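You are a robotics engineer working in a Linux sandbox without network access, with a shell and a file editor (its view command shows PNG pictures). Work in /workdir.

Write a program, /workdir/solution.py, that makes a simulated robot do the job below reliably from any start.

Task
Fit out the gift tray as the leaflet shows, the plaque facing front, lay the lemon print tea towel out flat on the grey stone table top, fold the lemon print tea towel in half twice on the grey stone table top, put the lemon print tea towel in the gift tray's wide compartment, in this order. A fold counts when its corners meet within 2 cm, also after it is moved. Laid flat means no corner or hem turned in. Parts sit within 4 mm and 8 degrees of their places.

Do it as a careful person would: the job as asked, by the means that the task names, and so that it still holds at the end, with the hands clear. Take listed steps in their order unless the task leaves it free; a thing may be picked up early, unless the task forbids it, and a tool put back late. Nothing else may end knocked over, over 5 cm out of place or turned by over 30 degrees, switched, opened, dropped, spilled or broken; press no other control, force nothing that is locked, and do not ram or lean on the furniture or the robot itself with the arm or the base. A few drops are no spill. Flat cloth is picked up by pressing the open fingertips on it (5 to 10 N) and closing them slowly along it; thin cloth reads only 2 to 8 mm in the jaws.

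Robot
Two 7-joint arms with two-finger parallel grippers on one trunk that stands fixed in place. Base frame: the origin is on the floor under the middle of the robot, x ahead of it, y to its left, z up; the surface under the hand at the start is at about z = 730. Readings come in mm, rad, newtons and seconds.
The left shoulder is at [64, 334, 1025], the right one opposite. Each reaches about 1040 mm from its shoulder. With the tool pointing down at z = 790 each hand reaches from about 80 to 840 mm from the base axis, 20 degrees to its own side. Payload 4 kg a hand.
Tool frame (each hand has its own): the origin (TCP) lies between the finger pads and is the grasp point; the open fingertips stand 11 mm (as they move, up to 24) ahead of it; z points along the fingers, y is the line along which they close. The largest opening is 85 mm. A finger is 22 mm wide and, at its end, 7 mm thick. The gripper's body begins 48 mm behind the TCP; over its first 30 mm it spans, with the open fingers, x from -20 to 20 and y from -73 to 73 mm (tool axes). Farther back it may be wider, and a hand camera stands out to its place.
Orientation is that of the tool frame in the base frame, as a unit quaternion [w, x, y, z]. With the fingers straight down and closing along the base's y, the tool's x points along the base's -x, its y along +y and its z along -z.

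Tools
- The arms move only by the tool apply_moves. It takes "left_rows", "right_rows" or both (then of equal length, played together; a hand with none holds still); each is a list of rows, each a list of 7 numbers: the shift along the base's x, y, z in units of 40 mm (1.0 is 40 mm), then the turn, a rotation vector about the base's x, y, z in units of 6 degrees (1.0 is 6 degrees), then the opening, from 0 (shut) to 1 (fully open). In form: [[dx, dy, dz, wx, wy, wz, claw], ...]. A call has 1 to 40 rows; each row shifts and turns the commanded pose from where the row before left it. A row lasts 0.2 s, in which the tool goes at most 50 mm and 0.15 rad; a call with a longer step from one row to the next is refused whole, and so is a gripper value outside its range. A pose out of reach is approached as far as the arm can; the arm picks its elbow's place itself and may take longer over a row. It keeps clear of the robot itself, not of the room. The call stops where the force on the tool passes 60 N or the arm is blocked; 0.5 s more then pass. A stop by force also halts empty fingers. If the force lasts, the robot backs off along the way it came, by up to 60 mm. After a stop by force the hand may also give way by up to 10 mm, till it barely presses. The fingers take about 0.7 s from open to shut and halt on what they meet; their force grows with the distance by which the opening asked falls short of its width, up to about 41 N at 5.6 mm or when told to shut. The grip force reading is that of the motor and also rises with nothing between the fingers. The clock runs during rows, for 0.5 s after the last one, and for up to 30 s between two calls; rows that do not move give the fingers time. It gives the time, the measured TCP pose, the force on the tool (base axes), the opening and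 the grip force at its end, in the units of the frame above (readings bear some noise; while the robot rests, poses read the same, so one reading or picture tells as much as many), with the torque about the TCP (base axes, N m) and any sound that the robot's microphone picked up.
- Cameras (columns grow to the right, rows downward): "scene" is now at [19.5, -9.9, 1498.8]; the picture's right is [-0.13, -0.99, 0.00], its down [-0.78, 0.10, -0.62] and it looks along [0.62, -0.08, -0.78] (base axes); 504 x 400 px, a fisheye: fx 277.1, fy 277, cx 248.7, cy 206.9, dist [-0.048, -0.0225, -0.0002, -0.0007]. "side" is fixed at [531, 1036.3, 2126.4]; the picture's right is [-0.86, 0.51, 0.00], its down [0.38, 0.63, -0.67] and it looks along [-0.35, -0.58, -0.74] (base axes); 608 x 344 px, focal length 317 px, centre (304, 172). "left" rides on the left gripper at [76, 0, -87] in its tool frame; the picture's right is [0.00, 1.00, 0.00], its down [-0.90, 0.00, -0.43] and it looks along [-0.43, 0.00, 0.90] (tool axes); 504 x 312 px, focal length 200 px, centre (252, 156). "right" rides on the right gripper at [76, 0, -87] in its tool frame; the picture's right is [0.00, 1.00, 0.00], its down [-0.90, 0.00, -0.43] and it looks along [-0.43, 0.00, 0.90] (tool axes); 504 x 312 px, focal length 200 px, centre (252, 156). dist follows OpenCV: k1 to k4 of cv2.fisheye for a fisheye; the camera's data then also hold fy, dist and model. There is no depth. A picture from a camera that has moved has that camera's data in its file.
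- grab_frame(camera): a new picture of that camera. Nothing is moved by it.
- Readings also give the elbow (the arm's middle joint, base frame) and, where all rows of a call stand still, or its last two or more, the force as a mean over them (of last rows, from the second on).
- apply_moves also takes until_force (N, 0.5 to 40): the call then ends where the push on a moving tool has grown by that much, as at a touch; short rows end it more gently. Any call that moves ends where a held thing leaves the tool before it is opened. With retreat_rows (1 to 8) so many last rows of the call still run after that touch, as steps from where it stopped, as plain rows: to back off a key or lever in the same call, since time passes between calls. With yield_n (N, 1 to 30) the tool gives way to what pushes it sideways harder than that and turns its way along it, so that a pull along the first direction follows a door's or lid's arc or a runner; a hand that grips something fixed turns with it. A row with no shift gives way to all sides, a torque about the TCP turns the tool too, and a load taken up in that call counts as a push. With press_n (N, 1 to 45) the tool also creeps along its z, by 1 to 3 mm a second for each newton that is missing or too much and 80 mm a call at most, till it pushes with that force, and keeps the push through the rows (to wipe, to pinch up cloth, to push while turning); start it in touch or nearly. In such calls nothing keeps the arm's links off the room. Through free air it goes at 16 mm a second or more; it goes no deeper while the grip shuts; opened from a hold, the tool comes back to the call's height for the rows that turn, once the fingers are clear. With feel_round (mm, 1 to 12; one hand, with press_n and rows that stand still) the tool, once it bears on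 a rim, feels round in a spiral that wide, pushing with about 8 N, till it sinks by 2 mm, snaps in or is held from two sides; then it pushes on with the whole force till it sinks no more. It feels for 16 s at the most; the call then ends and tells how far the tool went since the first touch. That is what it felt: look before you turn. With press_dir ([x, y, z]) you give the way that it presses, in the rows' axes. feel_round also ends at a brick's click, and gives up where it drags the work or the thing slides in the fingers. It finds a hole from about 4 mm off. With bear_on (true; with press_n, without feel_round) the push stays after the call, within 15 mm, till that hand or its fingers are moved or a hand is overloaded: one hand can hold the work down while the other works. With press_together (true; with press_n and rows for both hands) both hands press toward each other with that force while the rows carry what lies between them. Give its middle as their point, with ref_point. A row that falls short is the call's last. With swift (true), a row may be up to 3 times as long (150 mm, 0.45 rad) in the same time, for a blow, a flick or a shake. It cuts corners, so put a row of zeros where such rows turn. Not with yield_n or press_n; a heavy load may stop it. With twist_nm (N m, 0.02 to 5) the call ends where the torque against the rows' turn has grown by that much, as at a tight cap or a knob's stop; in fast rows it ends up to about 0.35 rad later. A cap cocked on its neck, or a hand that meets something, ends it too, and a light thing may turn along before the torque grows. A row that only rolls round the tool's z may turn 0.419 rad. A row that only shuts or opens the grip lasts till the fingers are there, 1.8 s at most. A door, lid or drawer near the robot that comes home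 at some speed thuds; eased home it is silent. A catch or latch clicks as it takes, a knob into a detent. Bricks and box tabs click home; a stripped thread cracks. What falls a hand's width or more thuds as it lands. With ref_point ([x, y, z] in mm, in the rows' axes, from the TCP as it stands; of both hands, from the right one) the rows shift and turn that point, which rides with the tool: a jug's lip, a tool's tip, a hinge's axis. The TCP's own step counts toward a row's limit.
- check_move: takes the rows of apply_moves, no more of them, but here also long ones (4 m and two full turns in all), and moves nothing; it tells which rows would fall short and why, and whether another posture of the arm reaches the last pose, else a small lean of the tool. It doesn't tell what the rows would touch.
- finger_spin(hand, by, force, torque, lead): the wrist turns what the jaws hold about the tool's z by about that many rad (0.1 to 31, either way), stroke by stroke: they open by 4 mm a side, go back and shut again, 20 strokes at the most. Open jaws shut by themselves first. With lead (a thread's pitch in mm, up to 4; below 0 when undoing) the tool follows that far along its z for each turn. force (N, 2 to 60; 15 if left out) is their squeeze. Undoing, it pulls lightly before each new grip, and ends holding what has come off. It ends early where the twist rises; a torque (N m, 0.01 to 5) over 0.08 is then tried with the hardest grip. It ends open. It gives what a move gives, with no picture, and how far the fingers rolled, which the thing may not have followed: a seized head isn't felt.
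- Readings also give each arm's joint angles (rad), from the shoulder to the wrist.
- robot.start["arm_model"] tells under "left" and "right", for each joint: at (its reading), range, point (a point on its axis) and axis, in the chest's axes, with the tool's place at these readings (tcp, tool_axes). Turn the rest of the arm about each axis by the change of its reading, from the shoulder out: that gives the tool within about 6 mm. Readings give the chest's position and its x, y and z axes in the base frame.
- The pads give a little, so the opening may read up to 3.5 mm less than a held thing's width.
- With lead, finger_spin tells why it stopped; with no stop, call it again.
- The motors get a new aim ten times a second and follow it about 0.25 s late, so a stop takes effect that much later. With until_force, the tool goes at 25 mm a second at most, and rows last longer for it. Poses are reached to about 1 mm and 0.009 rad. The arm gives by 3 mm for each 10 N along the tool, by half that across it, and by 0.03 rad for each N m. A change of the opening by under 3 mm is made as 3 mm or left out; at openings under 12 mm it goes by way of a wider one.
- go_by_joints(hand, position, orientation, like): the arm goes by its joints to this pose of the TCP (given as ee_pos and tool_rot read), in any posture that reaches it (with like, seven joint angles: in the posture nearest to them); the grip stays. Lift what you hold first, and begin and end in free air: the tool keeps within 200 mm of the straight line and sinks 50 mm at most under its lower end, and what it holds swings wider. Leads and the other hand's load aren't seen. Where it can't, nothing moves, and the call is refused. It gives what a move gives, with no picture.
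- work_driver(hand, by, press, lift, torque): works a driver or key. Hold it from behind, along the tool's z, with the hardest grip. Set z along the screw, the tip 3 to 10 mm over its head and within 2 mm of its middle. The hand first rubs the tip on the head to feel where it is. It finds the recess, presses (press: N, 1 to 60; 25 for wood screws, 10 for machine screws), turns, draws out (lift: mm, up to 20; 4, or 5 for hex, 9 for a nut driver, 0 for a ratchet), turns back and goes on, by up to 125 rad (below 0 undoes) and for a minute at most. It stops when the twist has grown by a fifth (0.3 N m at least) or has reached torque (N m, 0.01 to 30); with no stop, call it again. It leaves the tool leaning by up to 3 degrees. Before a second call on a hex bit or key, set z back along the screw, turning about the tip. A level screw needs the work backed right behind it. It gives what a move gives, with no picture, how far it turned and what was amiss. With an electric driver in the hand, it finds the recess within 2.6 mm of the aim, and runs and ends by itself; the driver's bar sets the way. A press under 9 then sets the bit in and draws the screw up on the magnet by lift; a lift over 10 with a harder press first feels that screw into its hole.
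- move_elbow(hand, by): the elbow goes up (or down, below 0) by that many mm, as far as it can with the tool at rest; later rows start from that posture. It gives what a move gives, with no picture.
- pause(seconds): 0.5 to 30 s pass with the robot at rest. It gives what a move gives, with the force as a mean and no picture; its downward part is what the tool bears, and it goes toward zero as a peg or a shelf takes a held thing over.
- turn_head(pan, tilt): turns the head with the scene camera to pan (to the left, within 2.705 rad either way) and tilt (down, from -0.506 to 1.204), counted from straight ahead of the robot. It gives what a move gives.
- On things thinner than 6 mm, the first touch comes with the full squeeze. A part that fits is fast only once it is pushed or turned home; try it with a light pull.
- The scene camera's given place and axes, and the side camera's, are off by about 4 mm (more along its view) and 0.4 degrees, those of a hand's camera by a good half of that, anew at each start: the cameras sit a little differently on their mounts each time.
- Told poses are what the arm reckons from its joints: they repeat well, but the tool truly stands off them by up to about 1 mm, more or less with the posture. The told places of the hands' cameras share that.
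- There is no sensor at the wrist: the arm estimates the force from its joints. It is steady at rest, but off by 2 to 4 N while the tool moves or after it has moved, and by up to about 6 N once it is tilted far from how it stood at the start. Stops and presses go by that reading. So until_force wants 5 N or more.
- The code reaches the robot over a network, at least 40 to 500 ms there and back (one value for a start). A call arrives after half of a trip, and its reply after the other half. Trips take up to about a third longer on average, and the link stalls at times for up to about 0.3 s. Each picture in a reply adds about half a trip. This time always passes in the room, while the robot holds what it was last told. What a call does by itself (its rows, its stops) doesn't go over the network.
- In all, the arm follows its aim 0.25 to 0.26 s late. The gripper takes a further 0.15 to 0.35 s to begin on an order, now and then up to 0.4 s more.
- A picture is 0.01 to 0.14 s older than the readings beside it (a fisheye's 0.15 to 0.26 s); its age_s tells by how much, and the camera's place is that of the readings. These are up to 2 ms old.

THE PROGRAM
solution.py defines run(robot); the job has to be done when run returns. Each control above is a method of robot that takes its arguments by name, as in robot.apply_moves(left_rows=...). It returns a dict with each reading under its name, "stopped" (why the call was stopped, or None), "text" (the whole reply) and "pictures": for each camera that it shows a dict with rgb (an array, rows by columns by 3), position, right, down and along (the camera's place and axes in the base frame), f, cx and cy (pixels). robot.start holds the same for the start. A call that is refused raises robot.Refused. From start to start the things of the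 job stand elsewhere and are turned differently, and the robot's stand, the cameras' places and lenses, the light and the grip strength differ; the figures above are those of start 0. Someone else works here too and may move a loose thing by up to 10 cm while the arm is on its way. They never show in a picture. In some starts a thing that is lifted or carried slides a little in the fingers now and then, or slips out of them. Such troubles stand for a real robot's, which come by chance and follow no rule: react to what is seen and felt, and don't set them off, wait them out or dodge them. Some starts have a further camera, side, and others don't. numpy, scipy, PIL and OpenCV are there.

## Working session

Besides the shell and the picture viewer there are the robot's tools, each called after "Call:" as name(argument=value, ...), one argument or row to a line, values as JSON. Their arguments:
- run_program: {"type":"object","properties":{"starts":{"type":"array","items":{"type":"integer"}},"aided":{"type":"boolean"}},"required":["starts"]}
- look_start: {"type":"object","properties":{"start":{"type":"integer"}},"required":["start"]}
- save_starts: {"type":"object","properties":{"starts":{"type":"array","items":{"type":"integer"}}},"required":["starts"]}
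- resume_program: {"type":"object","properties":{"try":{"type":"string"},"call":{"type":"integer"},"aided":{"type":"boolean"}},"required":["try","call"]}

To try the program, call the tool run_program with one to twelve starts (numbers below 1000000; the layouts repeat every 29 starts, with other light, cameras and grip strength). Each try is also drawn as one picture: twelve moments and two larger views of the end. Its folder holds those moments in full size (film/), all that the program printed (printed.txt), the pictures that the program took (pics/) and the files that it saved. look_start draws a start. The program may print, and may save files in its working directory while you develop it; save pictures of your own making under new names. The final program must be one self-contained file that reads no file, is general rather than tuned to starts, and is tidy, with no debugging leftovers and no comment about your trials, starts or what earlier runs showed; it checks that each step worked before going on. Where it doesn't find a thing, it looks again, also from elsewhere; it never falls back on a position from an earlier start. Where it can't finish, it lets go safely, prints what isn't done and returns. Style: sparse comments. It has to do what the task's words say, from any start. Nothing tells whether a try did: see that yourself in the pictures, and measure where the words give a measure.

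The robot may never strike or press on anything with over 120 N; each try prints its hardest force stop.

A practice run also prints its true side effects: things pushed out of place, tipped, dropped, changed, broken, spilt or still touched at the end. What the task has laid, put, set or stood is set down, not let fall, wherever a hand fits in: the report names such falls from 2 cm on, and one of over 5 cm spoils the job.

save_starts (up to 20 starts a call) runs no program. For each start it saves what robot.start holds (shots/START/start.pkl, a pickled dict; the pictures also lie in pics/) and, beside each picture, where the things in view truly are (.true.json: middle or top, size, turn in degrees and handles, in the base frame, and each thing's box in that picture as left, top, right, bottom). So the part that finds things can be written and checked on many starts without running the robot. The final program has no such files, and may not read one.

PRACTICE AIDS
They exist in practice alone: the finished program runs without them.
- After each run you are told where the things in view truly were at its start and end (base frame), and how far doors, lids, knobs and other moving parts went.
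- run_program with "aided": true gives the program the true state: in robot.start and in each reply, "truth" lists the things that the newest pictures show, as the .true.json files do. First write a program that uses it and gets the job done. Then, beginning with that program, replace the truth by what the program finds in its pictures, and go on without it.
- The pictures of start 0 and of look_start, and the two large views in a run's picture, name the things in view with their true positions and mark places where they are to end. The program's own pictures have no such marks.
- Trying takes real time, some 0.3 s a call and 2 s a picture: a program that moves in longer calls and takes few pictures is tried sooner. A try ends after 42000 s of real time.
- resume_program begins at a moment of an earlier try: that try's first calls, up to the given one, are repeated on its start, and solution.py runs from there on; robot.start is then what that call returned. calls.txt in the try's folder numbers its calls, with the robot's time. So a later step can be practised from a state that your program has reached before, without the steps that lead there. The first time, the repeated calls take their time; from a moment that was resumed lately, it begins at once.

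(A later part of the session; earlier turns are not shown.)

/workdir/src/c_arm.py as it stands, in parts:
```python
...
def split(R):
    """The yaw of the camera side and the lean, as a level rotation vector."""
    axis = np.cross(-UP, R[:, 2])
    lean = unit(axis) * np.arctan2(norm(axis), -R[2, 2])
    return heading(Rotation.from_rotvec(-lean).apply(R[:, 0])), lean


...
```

Call:
run_program(
  starts=[1,2,7,9,10,11,12,18,21,24,27,28],
  aided=true,
)

```text
start 1: the program ran to its end; ended at 325 s after 154 calls; force stops 0; side effects: none; picture: runs/014_start1/film.png
truly, at the start (base frame, mm): wooden gift tray middle [509.0, -490.0, 748.0], turned 166.0 degrees; tray divider middle [460.0, 176.0, 761.0], turned -71.0 degrees; blue gift cup middle [479.0, 233.0, 764.0], turned 126.0 degrees; yellow gift cup middle [493.0, 328.0, 764.0], turned -86.0 degrees; green gift cup middle [313.0, 215.0, 764.0], turned -147.0 degrees; citrus candle middle [374.0, 284.0, 764.0], turned -24.0 degrees; gift plaque middle [546.0, 300.0, 768.0], turned -71.0 degrees; lemon print tea towel middle [486.0, -84.0, 749.0], its own corners [[571.0, -56.0, 731.0], [427.0, 23.0, 731.0], [437.0, -220.0, 731.0], [622.0, -195.0, 732.0]], 34% lying open; grey stone table top top [637.0, -68.0, 730.0], turned 93.0 degrees; gift tray's wide compartment top [554.0, -501.0, 736.0], turned 166.0 degrees; cup board middle [440.0, 233.0, 740.0], turned -71.0 degrees; gift tray leaflet middle [826.0, -336.0, 863.0], turned -80.0 degrees
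truly, at the end (base frame, mm): wooden gift tray middle [510.0, -484.0, 748.0], turned 166.0 degrees; tray divider middle [456.0, -470.0, 759.0], turned 166.0 degrees; blue gift cup middle [436.0, -363.0, 764.0], turned 165.0 degrees; yellow gift cup middle [422.0, -420.0, 764.0], turned 106.0 degrees; green gift cup middle [407.0, -476.0, 764.0], turned 120.0 degrees; citrus candle middle [393.0, -531.0, 765.0], turned 31.0 degrees; gift plaque middle [383.0, -571.0, 768.0], turned 165.0 degrees; lemon print tea towel middle [486.0, -84.0, 749.0], its own corners [[571.0, -56.0, 731.0], [427.0, 23.0, 731.0], [437.0, -220.0, 731.0], [622.0, -195.0, 732.0]], 34% lying open; grey stone table top top [637.0, -68.0, 730.0], turned 93.0 degrees; gift tray's wide compartment top [555.0, -495.0, 736.0], turned 166.0 degrees; terracotta tile middle [389.0, 755.0, 734.0], turned -87.0 degrees; folded blue t-shirt middle [584.0, 754.0, 781.0], turned -87.0 degrees; folded blue t-shirt middle [585.0, 749.0, 761.0], turned -86.0 degrees; folded blue t-shirt middle [583.0, 756.0, 740.0], turned -89.0 degrees; gift tray leaflet middle [826.0, -336.0, 863.0], turned -80.0 degrees

start 2: the program ran to its end; ended at 42 s after 19 calls; force stops 0; side effects: none; picture: runs/014_start2/film.png
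truly, at the start (base frame, mm): wooden gift tray middle [390.0, -768.0, 748.0], turned -135.0 degrees; tray divider middle [394.0, -104.0, 761.0], turned -88.0 degrees; blue gift cup middle [383.0, 13.0, 764.0], turned 44.0 degrees; yellow gift cup middle [449.0, 90.0, 749.0], turned -6.0 degrees; green gift cup middle [276.0, -43.0, 764.0], turned 106.0 degrees; citrus candle middle [266.0, 20.0, 764.0], turned 86.0 degrees; gift plaque middle [513.0, -12.0, 768.0], turned -88.0 degrees; lemon print tea towel middle [326.0, -365.0, 749.0], its own corners [[411.0, -352.0, 731.0], [287.0, -250.0, 731.0], [251.0, -497.0, 731.0], [450.0, -411.0, 732.0]], 31% lying open; grey stone table top top [584.0, -386.0, 730.0], turned 86.0 degrees; gift tray's wide compartment top [422.0, -735.0, 736.0], turned -135.0 degrees; cup board middle [392.0, -44.0, 740.0], turned -88.0 degrees
truly, at the end (base frame, mm): wooden gift tray middle [390.0, -768.0, 748.0], turned -135.0 degrees; tray divider middle [394.0, -104.0, 761.0], turned -88.0 degrees; blue gift cup middle [383.0, 13.0, 764.0], turned 44.0 degrees; yellow gift cup middle [449.0, 90.0, 749.0], turned -6.0 degrees; green gift cup middle [276.0, -43.0, 764.0], turned 106.0 degrees; citrus candle middle [266.0, 20.0, 764.0], turned 86.0 degrees; gift plaque middle [513.0, -12.0, 768.0], turned -88.0 degrees; lemon print tea towel middle [326.0, -365.0, 749.0], its own corners [[411.0, -352.0, 731.0], [287.0, -250.0, 731.0], [251.0, -497.0, 731.0], [450.0, -411.0, 732.0]], 31% lying open; grey stone table top top [584.0, -386.0, 730.0], turned 86.0 degrees; gift tray's wide compartment top [422.0, -735.0, 736.0], turned -135.0 degrees; terracotta tile middle [434.0, 460.0, 734.0], turned -94.0 degrees

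start 7: the program ran to its end; ended at 344 s after 185 calls; force stops 0; side effects: none; picture: runs/014_start7/film.png
truly, at the start (base frame, mm): wooden gift tray middle [403.0, -730.0, 748.0], turned -7.0 degrees; tray divider middle [412.0, -18.0, 761.0], turned -85.0 degrees; blue gift cup middle [358.0, 23.0, 764.0], turned 141.0 degrees; yellow gift cup middle [416.0, 167.0, 749.0], turned -135.0 degrees; green gift cup middle [287.0, 165.0, 749.0], turned -33.0 degrees; citrus candle middle [484.0, 26.0, 764.0], turned -4.0 degrees; gift plaque middle [526.0, 79.0, 768.0], turned -85.0 degrees; lemon print tea towel middle [341.0, -320.0, 751.0], its own corners [[431.0, -318.0, 731.0], [328.0, -194.0, 731.0], [274.0, -433.0, 731.0], [440.0, -325.0, 749.0]], 28% lying open; grey stone table top top [597.0, -311.0, 730.0], turned 85.0 degrees; cup board middle [407.0, 41.0, 740.0], turned -85.0 degrees; gift tray leaflet middle [801.0, -682.0, 863.0], turned -107.0 degrees
truly, at the end (base frame, mm): wooden gift tray middle [403.0, -730.0, 748.0], turned -7.0 degrees; tray divider middle [457.0, -737.0, 759.0], turned -7.0 degrees; blue gift cup middle [491.0, -840.0, 764.0], turned 53.0 degrees; yellow gift cup middle [365.0, -724.0, 798.0], turned -1.0 degrees; green gift cup middle [366.0, -724.0, 762.0], turned -1.0 degrees; citrus candle middle [512.0, -667.0, 765.0], turned 68.0 degrees; gift plaque middle [517.0, -627.0, 768.0], turned -7.0 degrees; lemon print tea towel middle [341.0, -320.0, 751.0], its own corners [[431.0, -318.0, 731.0], [328.0, -194.0, 731.0], [274.0, -433.0, 731.0], [440.0, -325.0, 749.0]], 28% lying open; grey stone table top top [597.0, -311.0, 730.0], turned 85.0 degrees; gift tray's wide compartment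 top [357.0, -724.0, 736.0], turned -7.0 degrees; terracotta tile middle [456.0, 537.0, 734.0], turned -95.0 degrees; gift tray leaflet middle [801.0, -682.0, 863.0], turned -107.0 degrees

start 9: the program ran to its end; ended at 53 s after 21 calls; force stops 0; side effects: none; picture: runs/014_start9/film.png
truly, at the start (base frame, mm): wooden gift tray middle [415.0, -481.0, 748.0], turned -166.0 degrees; tray divider middle [395.0, 186.0, 761.0], turned -83.0 degrees; blue gift cup middle [342.0, 221.0, 764.0], turned 178.0 degrees; yellow gift cup middle [337.0, 317.0, 764.0], turned -11.0 degrees; green gift cup middle [413.0, 383.0, 749.0], turned -165.0 degrees; citrus candle middle [456.0, 274.0, 764.0], turned 80.0 degrees; gift plaque middle [504.0, 290.0, 768.0], turned -83.0 degrees; lemon print tea towel middle [351.0, -58.0, 746.0], its own corners [[438.0, -23.0, 731.0], [299.0, 53.0, 731.0], [316.0, -184.0, 731.0], [505.0, -161.0, 732.0]], 36% lying open; grey stone table top top [592.0, -65.0, 730.0], turned 90.0 degrees; gift tray's wide compartment top [459.0, -471.0, 736.0], turned -166.0 degrees; cup board middle [387.0, 246.0, 740.0], turned -83.0 degrees
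truly, at the end (base frame, mm): wooden gift tray middle [415.0, -481.0, 748.0], turned -166.0 degrees; tray divider middle [395.0, 186.0, 761.0], turned -83.0 degrees; blue gift cup middle [342.0, 221.0, 764.0], turned 178.0 degrees; yellow gift cup middle [337.0, 317.0, 764.0], turned -11.0 degrees; green gift cup middle [413.0, 383.0, 749.0], turned -165.0 degrees; citrus candle middle [456.0, 274.0, 764.0], turned 80.0 degrees; gift plaque middle [504.0, 290.0, 768.0], turned -83.0 degrees; lemon print tea towel middle [351.0, -58.0, 746.0], its own corners [[438.0, -23.0, 731.0], [299.0, 53.0, 731.0], [316.0, -184.0, 731.0], [505.0, -161.0, 732.0]], 36% lying open; grey stone table top top [592.0, -65.0, 730.0], turned 90.0 degrees; gift tray's wide compartment top [459.0, -471.0, 736.0], turned -166.0 degrees; terracotta tile middle [383.0, 768.0, 734.0], turned -90.0 degrees; folded blue t-shirt middle [578.0, 759.0, 781.0], turned -90.0 degrees; folded blue t-shirt middle [578.0, 754.0, 761.0], turned -89.0 degrees; folded blue t-shirt middle [577.0, 760.0, 740.0], turned -91.0 degrees

start 10: the program ran to its end; ended at 358 s after 158 calls; force stops 0; side effects: none; picture: runs/014_start10/film.png
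truly, at the start (base frame, mm): wooden gift tray middle [459.0, -477.0, 748.0], turned 179.0 degrees; tray divider middle [400.0, 211.0, 761.0], turned -83.0 degrees; blue gift cup middle [390.0, 269.0, 764.0], turned -74.0 degrees; yellow gift cup middle [362.0, 402.0, 749.0], turned 7.0 degrees; green gift cup middle [303.0, 304.0, 764.0], turned -88.0 degrees; citrus candle middle [429.0, 359.0, 764.0], turned 63.0 degrees; gift plaque middle [510.0, 314.0, 768.0], turned -83.0 degrees; lemon print tea towel middle [386.0, 33.0, 749.0], its own corners [[471.0, 43.0, 731.0], [355.0, 152.0, 731.0], [351.0, -97.0, 731.0], [495.0, 32.0, 732.0]], 29% lying open; grey stone table top top [596.0, -42.0, 730.0], turned 92.0 degrees; gift tray's wide compartment top [505.0, -478.0, 736.0], turned 179.0 degrees; cup board middle [392.0, 270.0, 740.0], turned -83.0 degrees; gift tray leaflet middle [878.0, -308.0, 863.0], turned -91.0 degrees
truly, at the end (base frame, mm): wooden gift tray middle [458.0, -484.0, 748.0], turned 179.0 degrees; tray divider middle [403.0, -484.0, 759.0], turned 179.0 degrees; blue gift cup middle [359.0, -385.0, 764.0], turned -91.0 degrees; yellow gift cup middle [362.0, 401.0, 749.0], turned 7.0 degrees; green gift cup middle [357.0, -501.0, 764.0], turned -161.0 degrees; citrus candle middle [356.0, -559.0, 765.0], turned -143.0 degrees; gift plaque middle [510.0, 314.0, 768.0], turned -83.0 degrees; lemon print tea towel middle [386.0, 33.0, 749.0], its own corners [[471.0, 43.0, 731.0], [355.0, 152.0, 731.0], [351.0, -97.0, 731.0], [495.0, 32.0, 732.0]], 29% lying open; grey stone table top top [596.0, -42.0, 730.0], turned 92.0 degrees; gift tray's wide compartment top [504.0, -485.0, 736.0], turned 179.0 degrees; terracotta tile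 middle [364.0, 786.0, 734.0], turned -88.0 degrees; folded blue t-shirt middle [559.0, 782.0, 781.0], turned -88.0 degrees; folded blue t-shirt middle [560.0, 777.0, 761.0], turned -87.0 degrees; folded blue t-shirt middle [558.0, 783.0, 740.0], turned -90.0 degrees

start 11: the program ran to its end; ended at 300 s after 160 calls; force stops 0; side effects: none; picture: runs/014_start11/film.png
truly, at the start (base frame, mm): wooden gift tray middle [388.0, -876.0, 748.0], turned -94.0 degrees; tray divider middle [441.0, -171.0, 761.0], turned -84.0 degrees; blue gift cup middle [416.0, -123.0, 764.0], turned 23.0 degrees; yellow gift cup middle [263.0, -44.0, 756.0], turned -165.0 degrees; green gift cup middle [367.0, -42.0, 764.0], turned -115.0 degrees; citrus candle middle [306.0, -117.0, 764.0], turned 162.0 degrees; gift plaque middle [554.0, -71.0, 768.0], turned -84.0 degrees; lemon print tea towel middle [332.0, -526.0, 748.0], its own corners [[411.0, -506.0, 731.0], [301.0, -406.0, 731.0], [295.0, -654.0, 731.0], [440.0, -551.0, 731.0]], 28% lying open; grey stone table top top [582.0, -498.0, 730.0], turned 85.0 degrees; gift tray's wide compartment top [391.0, -830.0, 736.0], turned -94.0 degrees; cup board middle [435.0, -111.0, 740.0], turned -84.0 degrees
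truly, at the end (base frame, mm): wooden gift tray middle [390.0, -872.0, 748.0], turned -95.0 degrees; tray divider middle [386.0, -927.0, 759.0], turned 85.0 degrees; blue gift cup middle [283.0, -963.0, 764.0], turned -35.0 degrees; yellow gift cup middle [341.0, -969.0, 764.0], turned 160.0 degrees; green gift cup middle [398.0, -974.0, 764.0], turned -111.0 degrees; citrus candle middle [456.0, -980.0, 765.0], turned 145.0 degrees; gift plaque middle [496.0, -982.0, 768.0], turned -95.0 degrees; lemon print tea towel middle [332.0, -526.0, 748.0], its own corners [[411.0, -506.0, 731.0], [301.0, -406.0, 731.0], [295.0, -654.0, 731.0], [440.0, -551.0, 731.0]], 28% lying open; grey stone table top top [582.0, -498.0, 730.0], turned 85.0 degrees; gift tray's wide compartment top [394.0, -826.0, 736.0], turned -95.0 degrees

start 12: the program ran to its end; ended at 335 s after 135 calls; force stops 0; side effects: none; picture: runs/014_start12/film.png
truly, at the start (base frame, mm): wooden gift tray middle [480.0, -716.0, 748.0], turned -71.0 degrees; tray divider middle [403.0, -36.0, 761.0], turned -86.0 degrees; blue gift cup middle [467.0, 12.0, 764.0], turned -24.0 degrees; yellow gift cup middle [367.0, 82.0, 764.0], turned 32.0 degrees; green gift cup middle [270.0, 28.0, 764.0], turned 43.0 degrees; citrus candle middle [470.0, 145.0, 748.0], turned 177.0 degrees; gift plaque middle [519.0, 60.0, 768.0], turned -86.0 degrees; lemon print tea towel middle [375.0, -316.0, 749.0], its own corners [[458.0, -292.0, 731.0], [322.0, -218.0, 731.0], [337.0, -456.0, 731.0], [494.0, -354.0, 731.0]], 30% lying open; grey stone table top top [632.0, -307.0, 730.0], turned 94.0 degrees; gift tray's wide compartment top [465.0, -672.0, 736.0], turned -71.0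 degrees; cup board middle [399.0, 23.0, 740.0], turned -86.0 degrees; gift tray leaflet middle [815.0, -567.0, 863.0], turned -85.0 degrees
truly, at the end (base frame, mm): wooden gift tray middle [515.0, -735.0, 748.0], turned -73.0 degrees; tray divider middle [519.0, -782.0, 774.0], turned -69.0 degrees; blue gift cup middle [467.0, 12.0, 764.0], turned -24.0 degrees; yellow gift cup middle [367.0, 82.0, 764.0], turned 32.0 degrees; green gift cup middle [270.0, 28.0, 764.0], turned 43.0 degrees; citrus candle middle [470.0, 145.0, 748.0], turned 177.0 degrees; gift plaque middle [519.0, 60.0, 768.0], turned -86.0 degrees; lemon print tea towel middle [375.0, -316.0, 749.0], its own corners [[458.0, -292.0, 731.0], [322.0, -218.0, 731.0], [337.0, -456.0, 731.0], [494.0, -354.0, 731.0]], 30% lying open; grey stone table top top [632.0, -307.0, 730.0], turned 94.0 degrees; gift tray's wide compartment top [501.0, -691.0, 736.0], turned -73.0 degrees; terracotta tile middle [368.0, 511.0, 734.0], turned -86.0 degrees; gift tray leaflet middle [815.0, -567.0, 863.0], turned -85.0 degrees; folded blue t-shirt middle [563.0, 515.0, 781.0], turned -86.0 degrees; folded blue t-shirt middle [564.0, 510.0, 761.0], turned -85.0 degrees

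start 18: the program ran to its end; ended at 447 s after 228 calls; force stops 0; side effects: none; picture: runs/014_start18/film.png
truly, at the start (base frame, mm): wooden gift tray middle [535.0, -527.0, 748.0], turned -82.0 degrees; tray divider middle [396.0, 158.0, 761.0], turned -86.0 degrees; blue gift cup middle [256.0, 333.0, 749.0], turned 1.0 degrees; yellow gift cup middle [417.0, 300.0, 764.0], turned -97.0 degrees; green gift cup middle [444.0, 220.0, 764.0], turned 2.0 degrees; citrus candle middle [503.0, 349.0, 749.0], turned -158.0 degrees; gift plaque middle [512.0, 254.0, 768.0], turned -86.0 degrees; lemon print tea towel middle [386.0, -83.0, 747.0], its own corners [[467.0, -66.0, 731.0], [354.0, 28.0, 731.0], [348.0, -219.0, 731.0], [483.0, -92.0, 734.0]], 30% lying open; grey stone table top top [624.0, -113.0, 730.0], turned 94.0 degrees; gift tray's wide compartment top [529.0, -481.0, 736.0], turned -82.0 degrees; cup board middle [392.0, 218.0, 740.0], turned -86.0 degrees; gift tray leaflet middle [832.0, -382.0, 863.0], turned -95.0 degrees
truly, at the end (base frame, mm): wooden gift tray middle [535.0, -527.0, 748.0], turned -82.0 degrees; tray divider middle [542.0, -582.0, 759.0], turned -82.0 degrees; blue gift cup middle [258.0, 335.0, 749.0], turned 6.0 degrees; yellow gift cup middle [509.0, -632.0, 764.0], turned 142.0 degrees; green gift cup middle [567.0, -624.0, 764.0], turned -37.0 degrees; citrus candle middle [510.0, 352.0, 749.0], turned -167.0 degrees; gift plaque middle [664.0, -611.0, 768.0], turned -83.0 degrees; lemon print tea towel middle [386.0, -83.0, 747.0], its own corners [[467.0, -66.0, 731.0], [354.0, 28.0, 731.0], [348.0, -219.0, 731.0], [483.0, -92.0, 734.0]], 30% lying open; grey stone table top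 top [624.0, -113.0, 730.0], turned 94.0 degrees; gift tray's wide compartment top [529.0, -481.0, 736.0], turned -82.0 degrees; terracotta tile middle [362.0, 706.0, 734.0], turned -86.0 degrees; folded blue t-shirt middle [557.0, 709.0, 781.0], turned -86.0 degrees; folded blue t-shirt middle [558.0, 704.0, 761.0], turned -85.0 degrees; folded blue t-shirt middle [556.0, 710.0, 740.0], turned -88.0 degrees

start 21: the program ran to its end; ended at 333 s after 184 calls; force stops 0; side effects: none; picture: runs/014_start21/film.png
truly, at the start (base frame, mm): wooden gift tray middle [433.0, -463.0, 748.0], turned -12.0 degrees; tray divider middle [409.0, 219.0, 761.0], turned -95.0 degrees; blue gift cup middle [331.0, 294.0, 764.0], turned -149.0 degrees; yellow gift cup middle [421.0, 333.0, 764.0], turned -95.0 degrees; green gift cup middle [292.0, 419.0, 749.0], turned -179.0 degrees; citrus candle middle [457.0, 272.0, 764.0], turned -174.0 degrees; gift plaque middle [537.0, 296.0, 768.0], turned -95.0 degrees; lemon print tea towel middle [382.0, -77.0, 746.0], its own corners [[462.0, -63.0, 731.0], [337.0, 30.0, 731.0], [333.0, -209.0, 731.0], [502.0, -123.0, 731.0]], 32% lying open; grey stone table top top [610.0, -61.0, 730.0], turned 88.0 degrees; gift tray's wide compartment top [388.0, -454.0, 736.0], turned -12.0 degrees; cup board middle [413.0, 278.0, 740.0], turned -95.0 degrees; gift tray leaflet middle [810.0, -354.0, 863.0], turned -90.0 degrees
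truly, at the end (base frame, mm): wooden gift tray middle [433.0, -462.0, 748.0], turned -12.0 degrees; tray divider middle [487.0, -472.0, 759.0], turned -12.0 degrees; blue gift cup middle [512.0, -578.0, 764.0], turned -28.0 degrees; yellow gift cup middle [524.0, -521.0, 764.0], turned -27.0 degrees; green gift cup middle [295.0, 414.0, 749.0], turned -177.0 degrees; citrus candle middle [548.0, -407.0, 765.0], turned -161.0 degrees; gift plaque middle [556.0, -369.0, 768.0], turned -12.0 degrees; lemon print tea towel middle [382.0, -77.0, 746.0], its own corners [[462.0, -63.0, 731.0], [337.0, 30.0, 731.0], [333.0, -209.0, 731.0], [502.0, -123.0, 731.0]], 32% lying open; grey stone table top top [610.0, -61.0, 730.0], turned 88.0 degrees; gift tray's wide compartment top [388.0, -452.0, 736.0], turned -12.0 degrees; terracotta tile middle [428.0, 779.0, 734.0], turned -92.0 degrees; folded blue t-shirt middle [622.0, 764.0, 781.0], turned -92.0 degrees

start 24: the program ran to its end; ended at 658 s after 343 calls; force stops 0; side effects: none; picture: runs/014_start24/film.png
truly, at the start (base frame, mm): wooden gift tray middle [415.0, -796.0, 748.0], turned -90.0 degrees; tray divider middle [389.0, -108.0, 761.0], turned -86.0 degrees; blue gift cup middle [447.0, 84.0, 749.0], turned 145.0 degrees; yellow gift cup middle [363.0, 83.0, 749.0], turned -161.0 degrees; green gift cup middle [290.0, 22.0, 764.0], turned -33.0 degrees; citrus candle middle [248.0, -54.0, 764.0], turned 1.0 degrees; gift plaque middle [505.0, -12.0, 768.0], turned -86.0 degrees; lemon print tea towel middle [344.0, -372.0, 747.0], its own corners [[426.0, -361.0, 731.0], [324.0, -251.0, 731.0], [281.0, -489.0, 731.0], [473.0, -464.0, 731.0]], 31% lying open; grey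 stone table top top [619.0, -378.0, 730.0], turned 94.0 degrees; gift tray's wide compartment top [415.0, -750.0, 736.0], turned -90.0 degrees; cup board middle [385.0, -49.0, 740.0], turned -86.0 degrees; gift tray leaflet middle [815.0, -593.0, 863.0], turned -90.0 degrees
truly, at the end (base frame, mm): wooden gift tray middle [410.0, -801.0, 748.0], turned -87.0 degrees; tray divider middle [411.0, -856.0, 759.0], turned -87.0 degrees; blue gift cup middle [453.0, 72.0, 749.0], turned 169.0 degrees; yellow gift cup middle [367.0, 77.0, 749.0], turned -156.0 degrees; green gift cup middle [409.0, -572.0, 749.0], turned -12.0 degrees; citrus candle middle [490.0, -899.0, 765.0], turned 168.0 degrees; gift plaque middle [505.0, -12.0, 768.0], turned -86.0 degrees; lemon print tea towel middle [344.0, -372.0, 747.0], its own corners [[426.0, -361.0, 731.0], [324.0, -251.0, 731.0], [281.0, -489.0, 731.0], [473.0, -464.0, 731.0]], 31% lying open; grey stone table top top [619.0, -378.0, 730.0], turned 94.0 degrees; gift tray's wide compartment top [408.0, -755.0, 736.0], turned -87.0 degrees; terracotta tile middle [352.0, 439.0, 734.0], turned -86.0 degrees; folded blue t-shirt middle [546.0, 444.0, 781.0], turned -86.0 degrees

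start 27: the program ran to its end; ended at 483 s after 219 calls; force stops 0; side effects: none; picture: runs/014_start27/film.png
truly, at the start (base frame, mm): wooden gift tray middle [490.0, -525.0, 748.0], turned -90.0 degrees; tray divider middle [404.0, 177.0, 761.0], turned -94.0 degrees; blue gift cup middle [345.0, 239.0, 764.0], turned -166.0 degrees; yellow gift cup middle [385.0, 365.0, 749.0], turned -2.0 degrees; green gift cup middle [273.0, 248.0, 764.0], turned 43.0 degrees; citrus candle middle [476.0, 237.0, 764.0], turned 23.0 degrees; gift plaque middle [532.0, 255.0, 768.0], turned -94.0 degrees; lemon print tea towel middle [437.0, -141.0, 748.0], its own corners [[517.0, -115.0, 731.0], [392.0, -20.0, 731.0], [409.0, -274.0, 731.0], [544.0, -132.0, 742.0]], 30% lying open; grey stone table top top [630.0, -94.0, 730.0], turned 92.0 degrees; gift tray's wide compartment top [490.0, -479.0, 736.0], turned -90.0 degrees; cup board middle [408.0, 236.0, 740.0], turned -94.0 degrees; gift tray leaflet middle [868.0, -356.0, 863.0], turned -101.0 degrees
truly, at the end (base frame, mm): wooden gift tray middle [493.0, -533.0, 748.0], turned -89.0 degrees; tray divider middle [495.0, -587.0, 759.0], turned -89.0 degrees; blue gift cup middle [396.0, -635.0, 764.0], turned -179.0 degrees; yellow gift cup middle [361.0, 361.0, 749.0], turned -51.0 degrees; green gift cup middle [512.0, -633.0, 764.0], turned 62.0 degrees; citrus candle middle [571.0, -632.0, 765.0], turned -36.0 degrees; gift plaque middle [611.0, -631.0, 768.0], turned -89.0 degrees; lemon print tea towel middle [437.0, -141.0, 748.0], its own corners [[517.0, -115.0, 731.0], [392.0, -20.0, 731.0], [409.0, -274.0, 731.0], [544.0, -132.0, 742.0]], 30% lying open; grey stone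 table top top [630.0, -94.0, 730.0], turned 92.0 degrees; gift tray's wide compartment top [492.0, -487.0, 736.0], turned -89.0 degrees; terracotta tile middle [394.0, 732.0, 734.0], turned -88.0 degrees; folded blue t-shirt middle [588.0, 729.0, 781.0], turned -88.0 degrees; folded blue t-shirt middle [589.0, 724.0, 761.0], turned -87.0 degrees; folded blue t-shirt middle [587.0, 730.0, 740.0], turned -89.0 degrees

start 28: the program ran to its end; ended at 317 s after 159 calls; force stops 0; side effects: none; picture: runs/014_start28/film.png
truly, at the start (base frame, mm): wooden gift tray middle [455.0, -429.0, 748.0], turned -105.0 degrees; tray divider middle [406.0, 243.0, 761.0], turned -92.0 degrees; blue gift cup middle [356.0, 310.0, 764.0], turned -92.0 degrees; yellow gift cup middle [466.0, 381.0, 764.0], turned 21.0 degrees; green gift cup middle [344.0, 431.0, 749.0], turned -172.0 degrees; citrus candle middle [479.0, 282.0, 764.0], turned -4.0 degrees; gift plaque middle [531.0, 328.0, 768.0], turned -92.0 degrees; lemon print tea towel middle [381.0, 36.0, 749.0], its own corners [[472.0, 42.0, 731.0], [353.0, 150.0, 731.0], [330.0, -84.0, 731.0], [491.0, 27.0, 742.0]], 30% lying open; grey stone table top top [608.0, -48.0, 730.0], turned 88.0 degrees; gift tray's wide compartment top [467.0, -385.0, 736.0], turned -105.0 degrees; cup board middle [408.0, 303.0, 740.0], turned -92.0 degrees
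truly, at the end (base frame, mm): wooden gift tray middle [455.0, -429.0, 748.0], turned -105.0 degrees; tray divider middle [441.0, -483.0, 759.0], turned -105.0 degrees; blue gift cup middle [335.0, -502.0, 764.0], turned -59.0 degrees; yellow gift cup middle [391.0, -517.0, 764.0], turned 142.0 degrees; green gift cup middle [344.0, 431.0, 749.0], turned -172.0 degrees; citrus candle middle [503.0, -547.0, 765.0], turned -16.0 degrees; gift plaque middle [542.0, -556.0, 768.0], turned -105.0 degrees; lemon print tea towel middle [381.0, 36.0, 749.0], its own corners [[472.0, 42.0, 731.0], [353.0, 150.0, 731.0], [330.0, -84.0, 731.0], [491.0, 27.0, 742.0]], 30% lying open; grey stone table top top [608.0, -48.0, 730.0], turned 88.0 degrees; gift tray's wide compartment top [467.0, -385.0, 736.0], turned -105.0 degrees; terracotta tile middle [424.0, 792.0, 734.0], turned -92.0 degrees; gift tray leaflet middle [798.0, -391.0, 863.0], turned -82.0 degrees; folded blue t-shirt middle [618.0, 777.0, 781.0], turned -92.0 degrees
```

```bash
cd /workdir; cat > lt.py <<'E'
import sys,glob,re
for d in sorted(glob.glob('runs/'+sys.argv[1]+'*'),key=lambda d:int(d.split('start')[1])):
    if len(sys.argv)>2 and d.split('start')[1] not in sys.argv[2:]: continue
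    t=open(d+'/out.txt').read()
    t=re.sub(r'\n +hover tray.*','',t); t=re.sub(r' t [\d.]+','',t); t=re.sub(r' w [\d.]+ c \d+','',t); t=t.replace(' [inf]','')
    t=re.sub(r"\n  ! \d+ \['stopped in row \d+ \(right hand\): it sank.*",'',t); t=re.sub(r"\['stopped in row \d+ \(right hand\): (.{1,40}).*",r'\1',t)
    t=re.sub(r'\n +',' | ',t).replace(', ',',').replace('after tray','tray')
    out=[]
    for l in t.split('\n'):
        m=re.search(r'result \[(.*?)\] 0$',l); m2=re.search(r'\| tray \[(.*?)\]',l)
        if m and max(abs(float(x)) for x in (m[1]+','+m2[1]).split(','))<2 and 'felt' not in l and '!' not in l: l=l.split(' cost')[0]+' ok'
        if not out or l[:60]!=out[-1][:60]: out.append(l[:260])
    print('==',d[5:]); print('\n'.join(out).replace('ok\n','ok; '))
E
python3 lt.py 014
```

```text
== 014_start1
table [-3.0,8.6,-0.2] leaflet [-4.3,-8.4,0.3] tray [0.7,0.2,0.1] mount [2.06,-1.72,4.71,0.03,-0.23,-0.09]
board [0.3,0.4,0.3]
divider ok; plaque cost 6.1 -30 0 0 [0.6,13.0,8.0,3.0,340.0] | ! 58 the arm was blocked (upper arm on someth | touch [0.1,0.1,8.9] | felt [3.5,-7.5,-0.4] | tray [1.8,-5.8,-0.7] 1.0 result [2.2,-0.9,0.0] 1
candle cost 0.0 -10 14 5 | touch [-0.4,-0.1,1.0] | tray [0.2,-0.2,-0.0] 0.93 result [2.2,-2.1,2.0] 0
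green cup ok; yellow cup ok; blue cup ok; wall True -612.4
t 324.7 real 611

== 014_start2
)),'leaflet',err(g.leaflet,plc(thing(g,'leaflet'))),'tray',err(g.tray,plc(thing(g,'wooden gift'))),'mount',L(g.mount,2),'t',g.now['time']) | ~~~^^^^^^^^^^^^^^^^^^^^ | File "solution.py",line 1694,in plc | def plc(o): return Place(at(o['centre'],730),o['yaw']) 
TypeError: 'NoneType' object is not subscriptable

== 014_start7
table [0.8,-1.8,0.6] leaflet [-5.3,-0.5,-0.4] tray [0.7,0.0,-0.1] mount [-0.19,-0.31,-0.71,0.07,-0.33,-0.01]
board [-0.8,-0.5,-0.1]
divider ok; plaque ok; candle cost 0.0 0 0 5 | touch [-0.2,0.6,0.9] | tray [-0.2,-0.0,-0.0] 0.94 result [0.5,-0.2,2.0] 0
green cup cost 0.4 30 0 1 ['tilt',0.0] | tray [0.1,0.4,-0.0] 0.94 result [-335.9,860.8,-15.0] 78
green cup cost 0.6 -30 12 0 ['tilt',0.0] | tray [-0.3,-0.7,0.1] 0.94 result [-135.6,-15.3,-2.0] 180
green cup cost inf -80 0 0 ['tilt',0.0] | trouble Trouble('the green cup cannot be stood up') 84.7 at [239.0,-458.0,194.0] | tray [0.2,0.4,-0.1] 0.93 result [-135.6,-15.3,-2.0] 180
yellow cup cost 1.0 -30 12 0 ['tilt',0.0] | trouble Trouble('the yellow cup is not in the fingers') 36.0 at [168.0,444.0,29.0] | tray [0.1,0.1,0.0] 0.93 result [-189.6,941.8,-15.0] 78
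yellow cup cost 1.0 -30 12 0 ['tilt',0.0] | tray [0.2,0.2,-0.0] 0.93 result [-138.4,41.3,34.0] 178
yellow cup cost inf -80 0 0 ['tilt',0.0] | trouble Trouble('the yellow cup cannot be stood up') 85.0 at [237.0,-459.0,194.0] | tray [0.2,0.1,0.0] 0.93 result [-138.4,41.3,34.0] 178
blue cup ok; t 344.1 real 537

== 014_start9
)),'leaflet',err(g.leaflet,plc(thing(g,'leaflet'))),'tray',err(g.tray,plc(thing(g,'wooden gift'))),'mount',L(g.mount,2),'t',g.now['time']) | ~~~^^^^^^^^^^^^^^^^^^^^ | File "solution.py",line 1694,in plc | def plc(o): return Place(at(o['centre'],730),o['yaw']) 
TypeError: 'NoneType' object is not subscriptable

== 014_start10
table [2.1,3.8,-0.3] leaflet [4.4,1.5,0.2] tray [0.2,0.4,0.2] mount [-2.18,0.47,1.19,0.09,0.04,-0.17]
board [-1.4,1.8,0.6]
divider cost 0.0 0 1 1 | touch [-0.1,1.1,13.4] | felt [1.0,1.8,-2.5] | tray [-0.2,0.1,0.1] 0.97 result [1.0,1.0,0.0] 0
plaque cost inf -80 0 0 | trouble Trouble('the plaque cannot be reached') 85.3 at [246.0,320.0,98.0] | tray [0.4,0.1,0.0] 1.0 result [-138.2,-908.8,0.0] 0
candle cost 0.3 20 0 2 | touch [0.9,0.6,0.3] | tray [-0.1,-0.0,0.0] 0.86 result [0.7,0.8,2.0] 0
green cup cost 0.0 -10 2 3 | touch [-0.2,-0.3,3.2] | felt [-0.5,4.4,-3.1] | tray [-0.2,6.0,0.0] 0.78 result [0.7,0.8,0.0] 0
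yellow cup cost inf -80 0 0 ['tilt',79.0] | trouble Trouble('the yellow cup cannot be stood up') 85.3 at [212.0,-373.0,191.0] | tray [0.2,-0.2,-0.0] 0.81 result [11.4,-843.2,-15.0] 78
blue cup ok; wall True -606.0
t 357.4 real 563

== 014_start11
table [0.5,0.9,0.3] leaflet [-6.8,4.4,-0.2] tray [1.5,0.2,-0.2] mount [0.66,-0.54,1.94,0.04,-0.25,0.03]
board [0.7,-0.3,-0.1]
divider cost 0.0 -10 1 3 | touch [-0.0,0.0,3.7] | felt [-4.4,2.2,-0.8] | tray [-4.1,1.3,-1.0] 1.0 result [2.1,0.9,0.0] 0
plaque cost 0.4 -30 3 3 | ! 56 the held thing left the tool; the comman | trouble Slipped('right') 0.0 at [349.0,-261.0,159.0] | tray [-0.2,-0.2,0.0] 1.0 result [-314.6,-4.3,-8.0] 0
plaque ok; candle cost 0.2 20 11 3 | touch [0.7,0.9,0.8] | tray [0.0,0.1,0.0] 0.93 result [1.8,-0.8,2.0] 0
green cup ok; yellow cup ok; blue cup ok; t 300.2 real 532

== 014_start12
table [0.4,-4.4,-0.2] leaflet [-14.5,5.2,1.3] tray [0.6,-1.5,0.3] mount [-2.1,-1.26,-5.3,-0.02,-0.18,0.1]
board [1.0,2.7,-0.0]
divider cost 0.0 0 1 1 | touch [0.0,-0.2,28.1] | felt [-2.4,2.0,13.1] | felt [-4.9,2.4,11.8] | tray [4.6,6.9,-1.1] 1.0 result [-8.7,-6.3,15.0] 7
divider cost 0.0 0 1 1 | touch [-0.4,0.4,29.6] | felt [-1.6,0.6,12.8] | felt [-3.8,3.4,10.9] | tray [3.0,2.9,-1.2] 0.23 result [-13.0,-6.2,15.0] 7
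divider cost 0.0 0 1 1 | touch [-0.2,-0.4,14.6] | felt [-0.6,1.3,13.0] | felt [-2.7,2.1,12.0] | tray [1.2,1.4,0.0] 0.22 result [-9.9,-6.2,15.0] 7
divider cost 0.0 0 1 1 | touch [-0.1,-1.0,14.6] | felt [-0.1,0.8,13.2] | felt [-2.4,-2.5,12.2] | tray [6.2,4.7,0.2] 1.0 result [-7.9,-9.9,15.0] 7
plaque cost 0.2 -20 3 3 | ! 113 ['right hand out of reach,approached as far as the arm can: row 17 (row 17: joint 7 at its end (1 is at the shoulder); short by 4.0'] | ! 116 ['right hand out of reach,approached as far as the arm can: row 2 (row 2: joint 7 at i
,in run | pic=g.look('right',g.tray.out([60,0,18]),280); LOG[-1][2]['tag']=('after',part.name); q,_,fits=g.tray_near(pic,g.tray) | File "solution.py",line 424,in look | self.travel(h,p,R,min(p[2],880),opening) | ~~~~~~~~~~~^^^^^^^^^^^^^^^^^^^^^^^^^^^^^^^^^^ | 
<run_path>.Trouble: the right hand does not get to [ 469. -810.  924.]

== 014_start18
table [1.4,-4.4,-0.1] leaflet [5.0,2.6,0.4] tray [-0.2,0.5,-0.2] mount [-2.17,0.72,-2.84,-0.0,0.11,0.01]
board [-0.2,-0.4,0.1]
divider ok; plaque ok; candle cost 1.0 -40 12 3 ['tilt',0.0] | trouble Trouble('the candle is not in the fingers') 53.2 at [296.0,472.0,34.0] | tray [-0.3,-0.0,-0.0] 1.0 result [-973.6,16.5,-14.0] 84
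candle cost 0.8 -40 12 3 ['tilt',0.0] | trouble Trouble('the candle is not in the fingers') 53.2 at [298.0,475.0,32.0] | tray [0.5,-0.1,-0.0] 1.0 result [-975.1,20.7,-14.0] 84
candle cost 0.7 -40 12 3 ['tilt',0.0] | trouble Trouble('the candle is not in the fingers') 54.1 at [303.0,476.0,27.0] | tray [-0.2,0.1,-0.0] 1.0 result [-974.9,21.7,-14.0] 84
green cup ok; yellow cup ok; blue cup cost 2.0 -70 13 12 ['tilt',79.0] | trouble Trouble('the blue cup is not in the fingers') 52.0 at [77.0,473.0,31.0] | tray [0.1,0.1,-0.0] 0.76 result [-992.1,-63.4,-15.0] 78
wall True -599.3
t 446.5 real 642

== 014_start21
table [4.0,-2.2,0.1] leaflet [-0.0,20.1,-0.9] tray [2.5,-1.2,0.3] mount [-0.46,0.07,1.27,0.21,0.33,0.46]
board [-1.9,2.4,0.3]
divider cost 0.0 0 1 1 | touch [-0.1,1.4,14.4] | felt [-1.3,2.1,-1.5] | tray [-1.0,0.8,0.2] 1.0 result [0.9,1.4,-0.0] 0
plaque ok; candle cost 0.0 10 14 4 | ! 67 the held thing left the tool; the comman | touch [-1.0,0.4,-4.1] | tray [-0.5,-1.0,0.0] 1.0 result [-230.3,647.7,1.0] 0
candle cost 0.0 10 14 4 | touch [-0.2,0.1,0.4] | tray [-0.2,0.1,-0.0] 0.93 result [1.1,1.7,2.0] 0
green cup cost 2.4 -70 11 12 ['tilt',79.0] | trouble Trouble('the green cup is not in the fingers') 52.8 at [47.0,467.0,31.0] | tray [0.1,-0.1,-0.0] 0.92 result [-418.9,813.9,-15.0] 78
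green cup cost 2.3 -70 11 12 ['tilt',79.0] | trouble Trouble('the green cup is not in the fingers') 52.4 at [36.0,463.0,32.0] | tray [-0.2,0.0,0.0] 0.93 result [-422.4,811.1,-15.0] 78
yellow cup ok; blue cup ok; wall True -604.6
t 333.2 real 527

== 014_start24
table [0.2,0.7,0.2] leaflet [-10.7,1.8,0.2] tray [1.3,0.1,0.3] mount [0.68,-1.45,1.38,0.1,-0.05,-0.16]
board [-0.2,1.2,0.1]
divider cost 0.0 0 1 1 | touch [0.1,-0.3,5.2] | felt [4.7,-3.7,1.6] | tray [5.1,-5.5,2.5] 1.0 result [1.0,-1.9,-0.0] 0
plaque cost 0.2 -20 3 3 | ! 45 ['right hand out of reach,approached as far as the arm can: row 17 (row 17: joint 7 at its end (1 is at the shoulder); short by 3.0'] | ! 48 ['right hand out of reach,approached as far as the arm can: row 2 (row 2: joint 6,7 at i
plaque cost 0.2 -20 3 3 | ! 65 ['right hand out of reach,approached as far as the arm can: row 17 (row 17: joint 7 at its end (1 is at the shoulder); short by 3.0'] | ! 68 ['right hand out of reach,approached as far as the arm can: row 2 (row 2: joint 6,7 at i
plaque cost 0.2 -20 3 3 | ! 85 ['right hand out of reach,approached as far as the arm can: row 17 (row 17: joint 7 at its end (1 is at the shoulder); short by 3.0'] | ! 88 ['right hand out of reach,approached as far as the arm can: row 2 (row 2: joint 6,7 at i
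plaque cost 0.2 -20 3 3 | ! 105 ['right hand out of reach,approached as far as the arm can: row 17 (row 17: joint 7 at its end (1 is at the shoulder); short by 3.0'] | ! 108 ['right hand out of reach,approached as far as the arm can: row 2 (row 2: joint 6,7 at
candle cost 0.0 -10 0 17 | touch [0.0,-0.2,1.1] | tray [0.0,0.5,-0.1] 0.94 result [2.1,-1.2,2.0] 0
green cup cost 0.0 -10 0 9 | ! 149 ['right hand out of reach,approached as far as the arm can: row 20 (row 20: joint 6,7 at its end (1 is at the shoulder); short by '] | ! 152 ['right hand out of reach,approached as far as the arm can: row 2 (row 2: joint 6,7 
green cup cost 0.7 40 0 14 ['tilt',0.0] | trouble Trouble('the green cup is not in the fingers') 54.9 at [214.0,-191.0,30.0] | tray [-0.2,0.1,0.0] 0.93 result [-328.7,-6.0,-15.0] 78
yellow cup cost 0.8 -30 12 0 ['tilt',0.0] | trouble Trouble('the yellow cup is not in the fingers') 59.1 at [158.0,472.0,29.0] | tray [0.1,0.1,0.1] 0.93 result [-984.2,39.3,-15.0] 79
yellow cup cost 0.6 -30 12 0 ['tilt',0.0] | trouble Trouble('the yellow cup is not in the fingers') 57.6 at [160.0,468.0,28.0] | tray [-0.0,0.2,-0.0] 0.94 result [-981.0,43.1,-15.0] 79
yellow cup cost 0.5 -30 12 0 ['tilt',0.0] | trouble Trouble('the yellow cup is not in the fingers') 57.6 at [162.0,466.0,28.0] | tray [0.0,-0.1,-0.0] 0.93 result [-979.0,43.0,-15.0] 78
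blue cup cost 2.0 -70 13 12 ['tilt',79.0] | trouble Trouble('the blue cup is not in the fingers') 45.2 at [251.0,483.0,32.0] | tray [0.1,-0.1,0.0] 0.93 result [-969.6,186.6,-15.0] 78
blue cup cost 0.8 40 0 14 ['tilt',0.0] | ! 293 ['right hand out of reach,approached as far as the arm can: row 17 (row 17: joint 7 at its end (1 is at the shoulder); short by 5.0'] | ! 296 ['right hand out of reach,approached as far as the arm can: row 3 (row 
blue cup cost 0.8 40 0 14 ['tilt',0.0] | ! 310 ['right hand out of reach,approached as far as the arm can: row 18 (row 18: joint 7 at its end (1 is at the shoulder); short by 18.'] | ! 313 ['right hand out of reach,approached as far as the arm can: row 2 (row 
blue cup cost 0.8 40 0 14 ['tilt',0.0] | ! 327 ['right hand out of reach,approached as far as the arm can: row 18 (row 18: joint 7 at its end (1 is at the shoulder); short by 33.'] | ! 330 ['right hand out of reach,approached as far as the arm can: row 3 (row 
t 657.1 real 859

== 014_start27
table [-1.2,-1.2,-0.1] leaflet [-5.8,-2.3,0.9] tray [1.3,0.5,0.3] mount [-0.82,-0.17,2.72,-0.1,0.07,0.1]
board [-0.1,1.9,-0.4]
divider cost 0.0 0 1 1 | ! 33 the held thing left the tool; the comman | trouble Slipped('right') 0.0 at [186.0,276.0,158.0] | tray [0.0,-0.0,-0.0] 1.0 result [-755.0,-87.0,2.0] 0
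divider cost 0.0 0 1 1 | touch [-0.7,-1.2,14.2] | felt [4.9,-2.0,9.4] | felt [10.3,-2.1,5.9] | tray [7.9,2.5,0.7] 0.95 result [3.9,-8.0,15.0] 7
divider cost 0.0 0 1 1 | touch [-0.2,0.2,14.0] | felt [-0.9,0.8,-1.3] | tray [0.1,0.2,0.1] 1.0 result [0.0,1.1,0.0] 0
plaque ok; candle cost 0.2 20 0 3 | touch [0.2,0.6,1.7] | tray [-0.1,0.3,-0.0] 0.93 result [0.3,0.3,2.0] 0
green cup ok; yellow cup cost 2.9 -80 13 12 ['tilt',79.0] | trouble Trouble('the yellow cup is not in the fingers') 52.0 at [185.0,465.0,30.0] | tray [0.0,-0.0,0.0] 0.82 result [-998.9,-58.3,-15.0] 78
yellow cup cost 2.8 -80 13 12 ['tilt',79.0] | trouble Trouble('the yellow cup is not in the fingers') 53.2 at [178.0,464.0,33.0] | tray [0.1,0.1,-0.0] 0.82 result [-998.7,-48.3,-15.0] 78
yellow cup cost 2.9 -80 13 12 ['tilt',79.0] | trouble Trouble('the yellow cup is not in the fingers') 52.0 at [188.0,464.0,31.0] | tray [-0.2,0.1,-0.0] 0.81 result [-998.6,-46.3,-15.0] 78
yellow cup cost 3.0 -80 13 12 ['tilt',79.0] | trouble Trouble('the yellow cup is not in the fingers') 52.0 at [190.0,465.0,32.0] | tray [0.2,-0.1,0.0] 0.82 result [-996.2,-76.4,-15.0] 78
blue cup ok; wall True -604.0
t 483.2 real 755

== 014_start28
table [3.9,-2.5,0.5] leaflet [0.4,-4.1,-0.0] tray [1.2,0.1,0.4] mount [-0.73,3.39,-1.12,0.05,-0.14,-0.06]
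board [0.2,0.1,0.4]
divider ok; plaque cost inf -80 0 0 [0.2,11.0,8.0,3.0,20.0] | ! 57 the arm was blocked (upper arm on someth | touch [-0.1,-0.2,-0.4] | tray [-0.2,-0.1,-0.1] 1.0 result [0.2,0.9,0.0] 0
candle cost 0.2 -20 13 19 | touch [-0.5,0.7,-0.1] | tray [-0.0,-0.7,0.1] 0.93 result [1.6,0.9,2.0] 0
green cup cost inf -80 0 0 ['tilt',79.0] | trouble Trouble('the green cup cannot be stood up') 85.3 at [289.0,-406.0,194.0] | tray [-0.1,0.2,-0.0] 0.92 result [-902.0,-347.8,-15.0] 78
yellow cup ok; blue cup cost 0.0 -10 19 4 | MOVED [73.0,-55.0,0.0] | tray [-0.1,-0.2,0.1] 0.82 result [-754.0,-104.1,0.0] 0
blue cup ok; wall True -605.9
t 317.3 real 524
```

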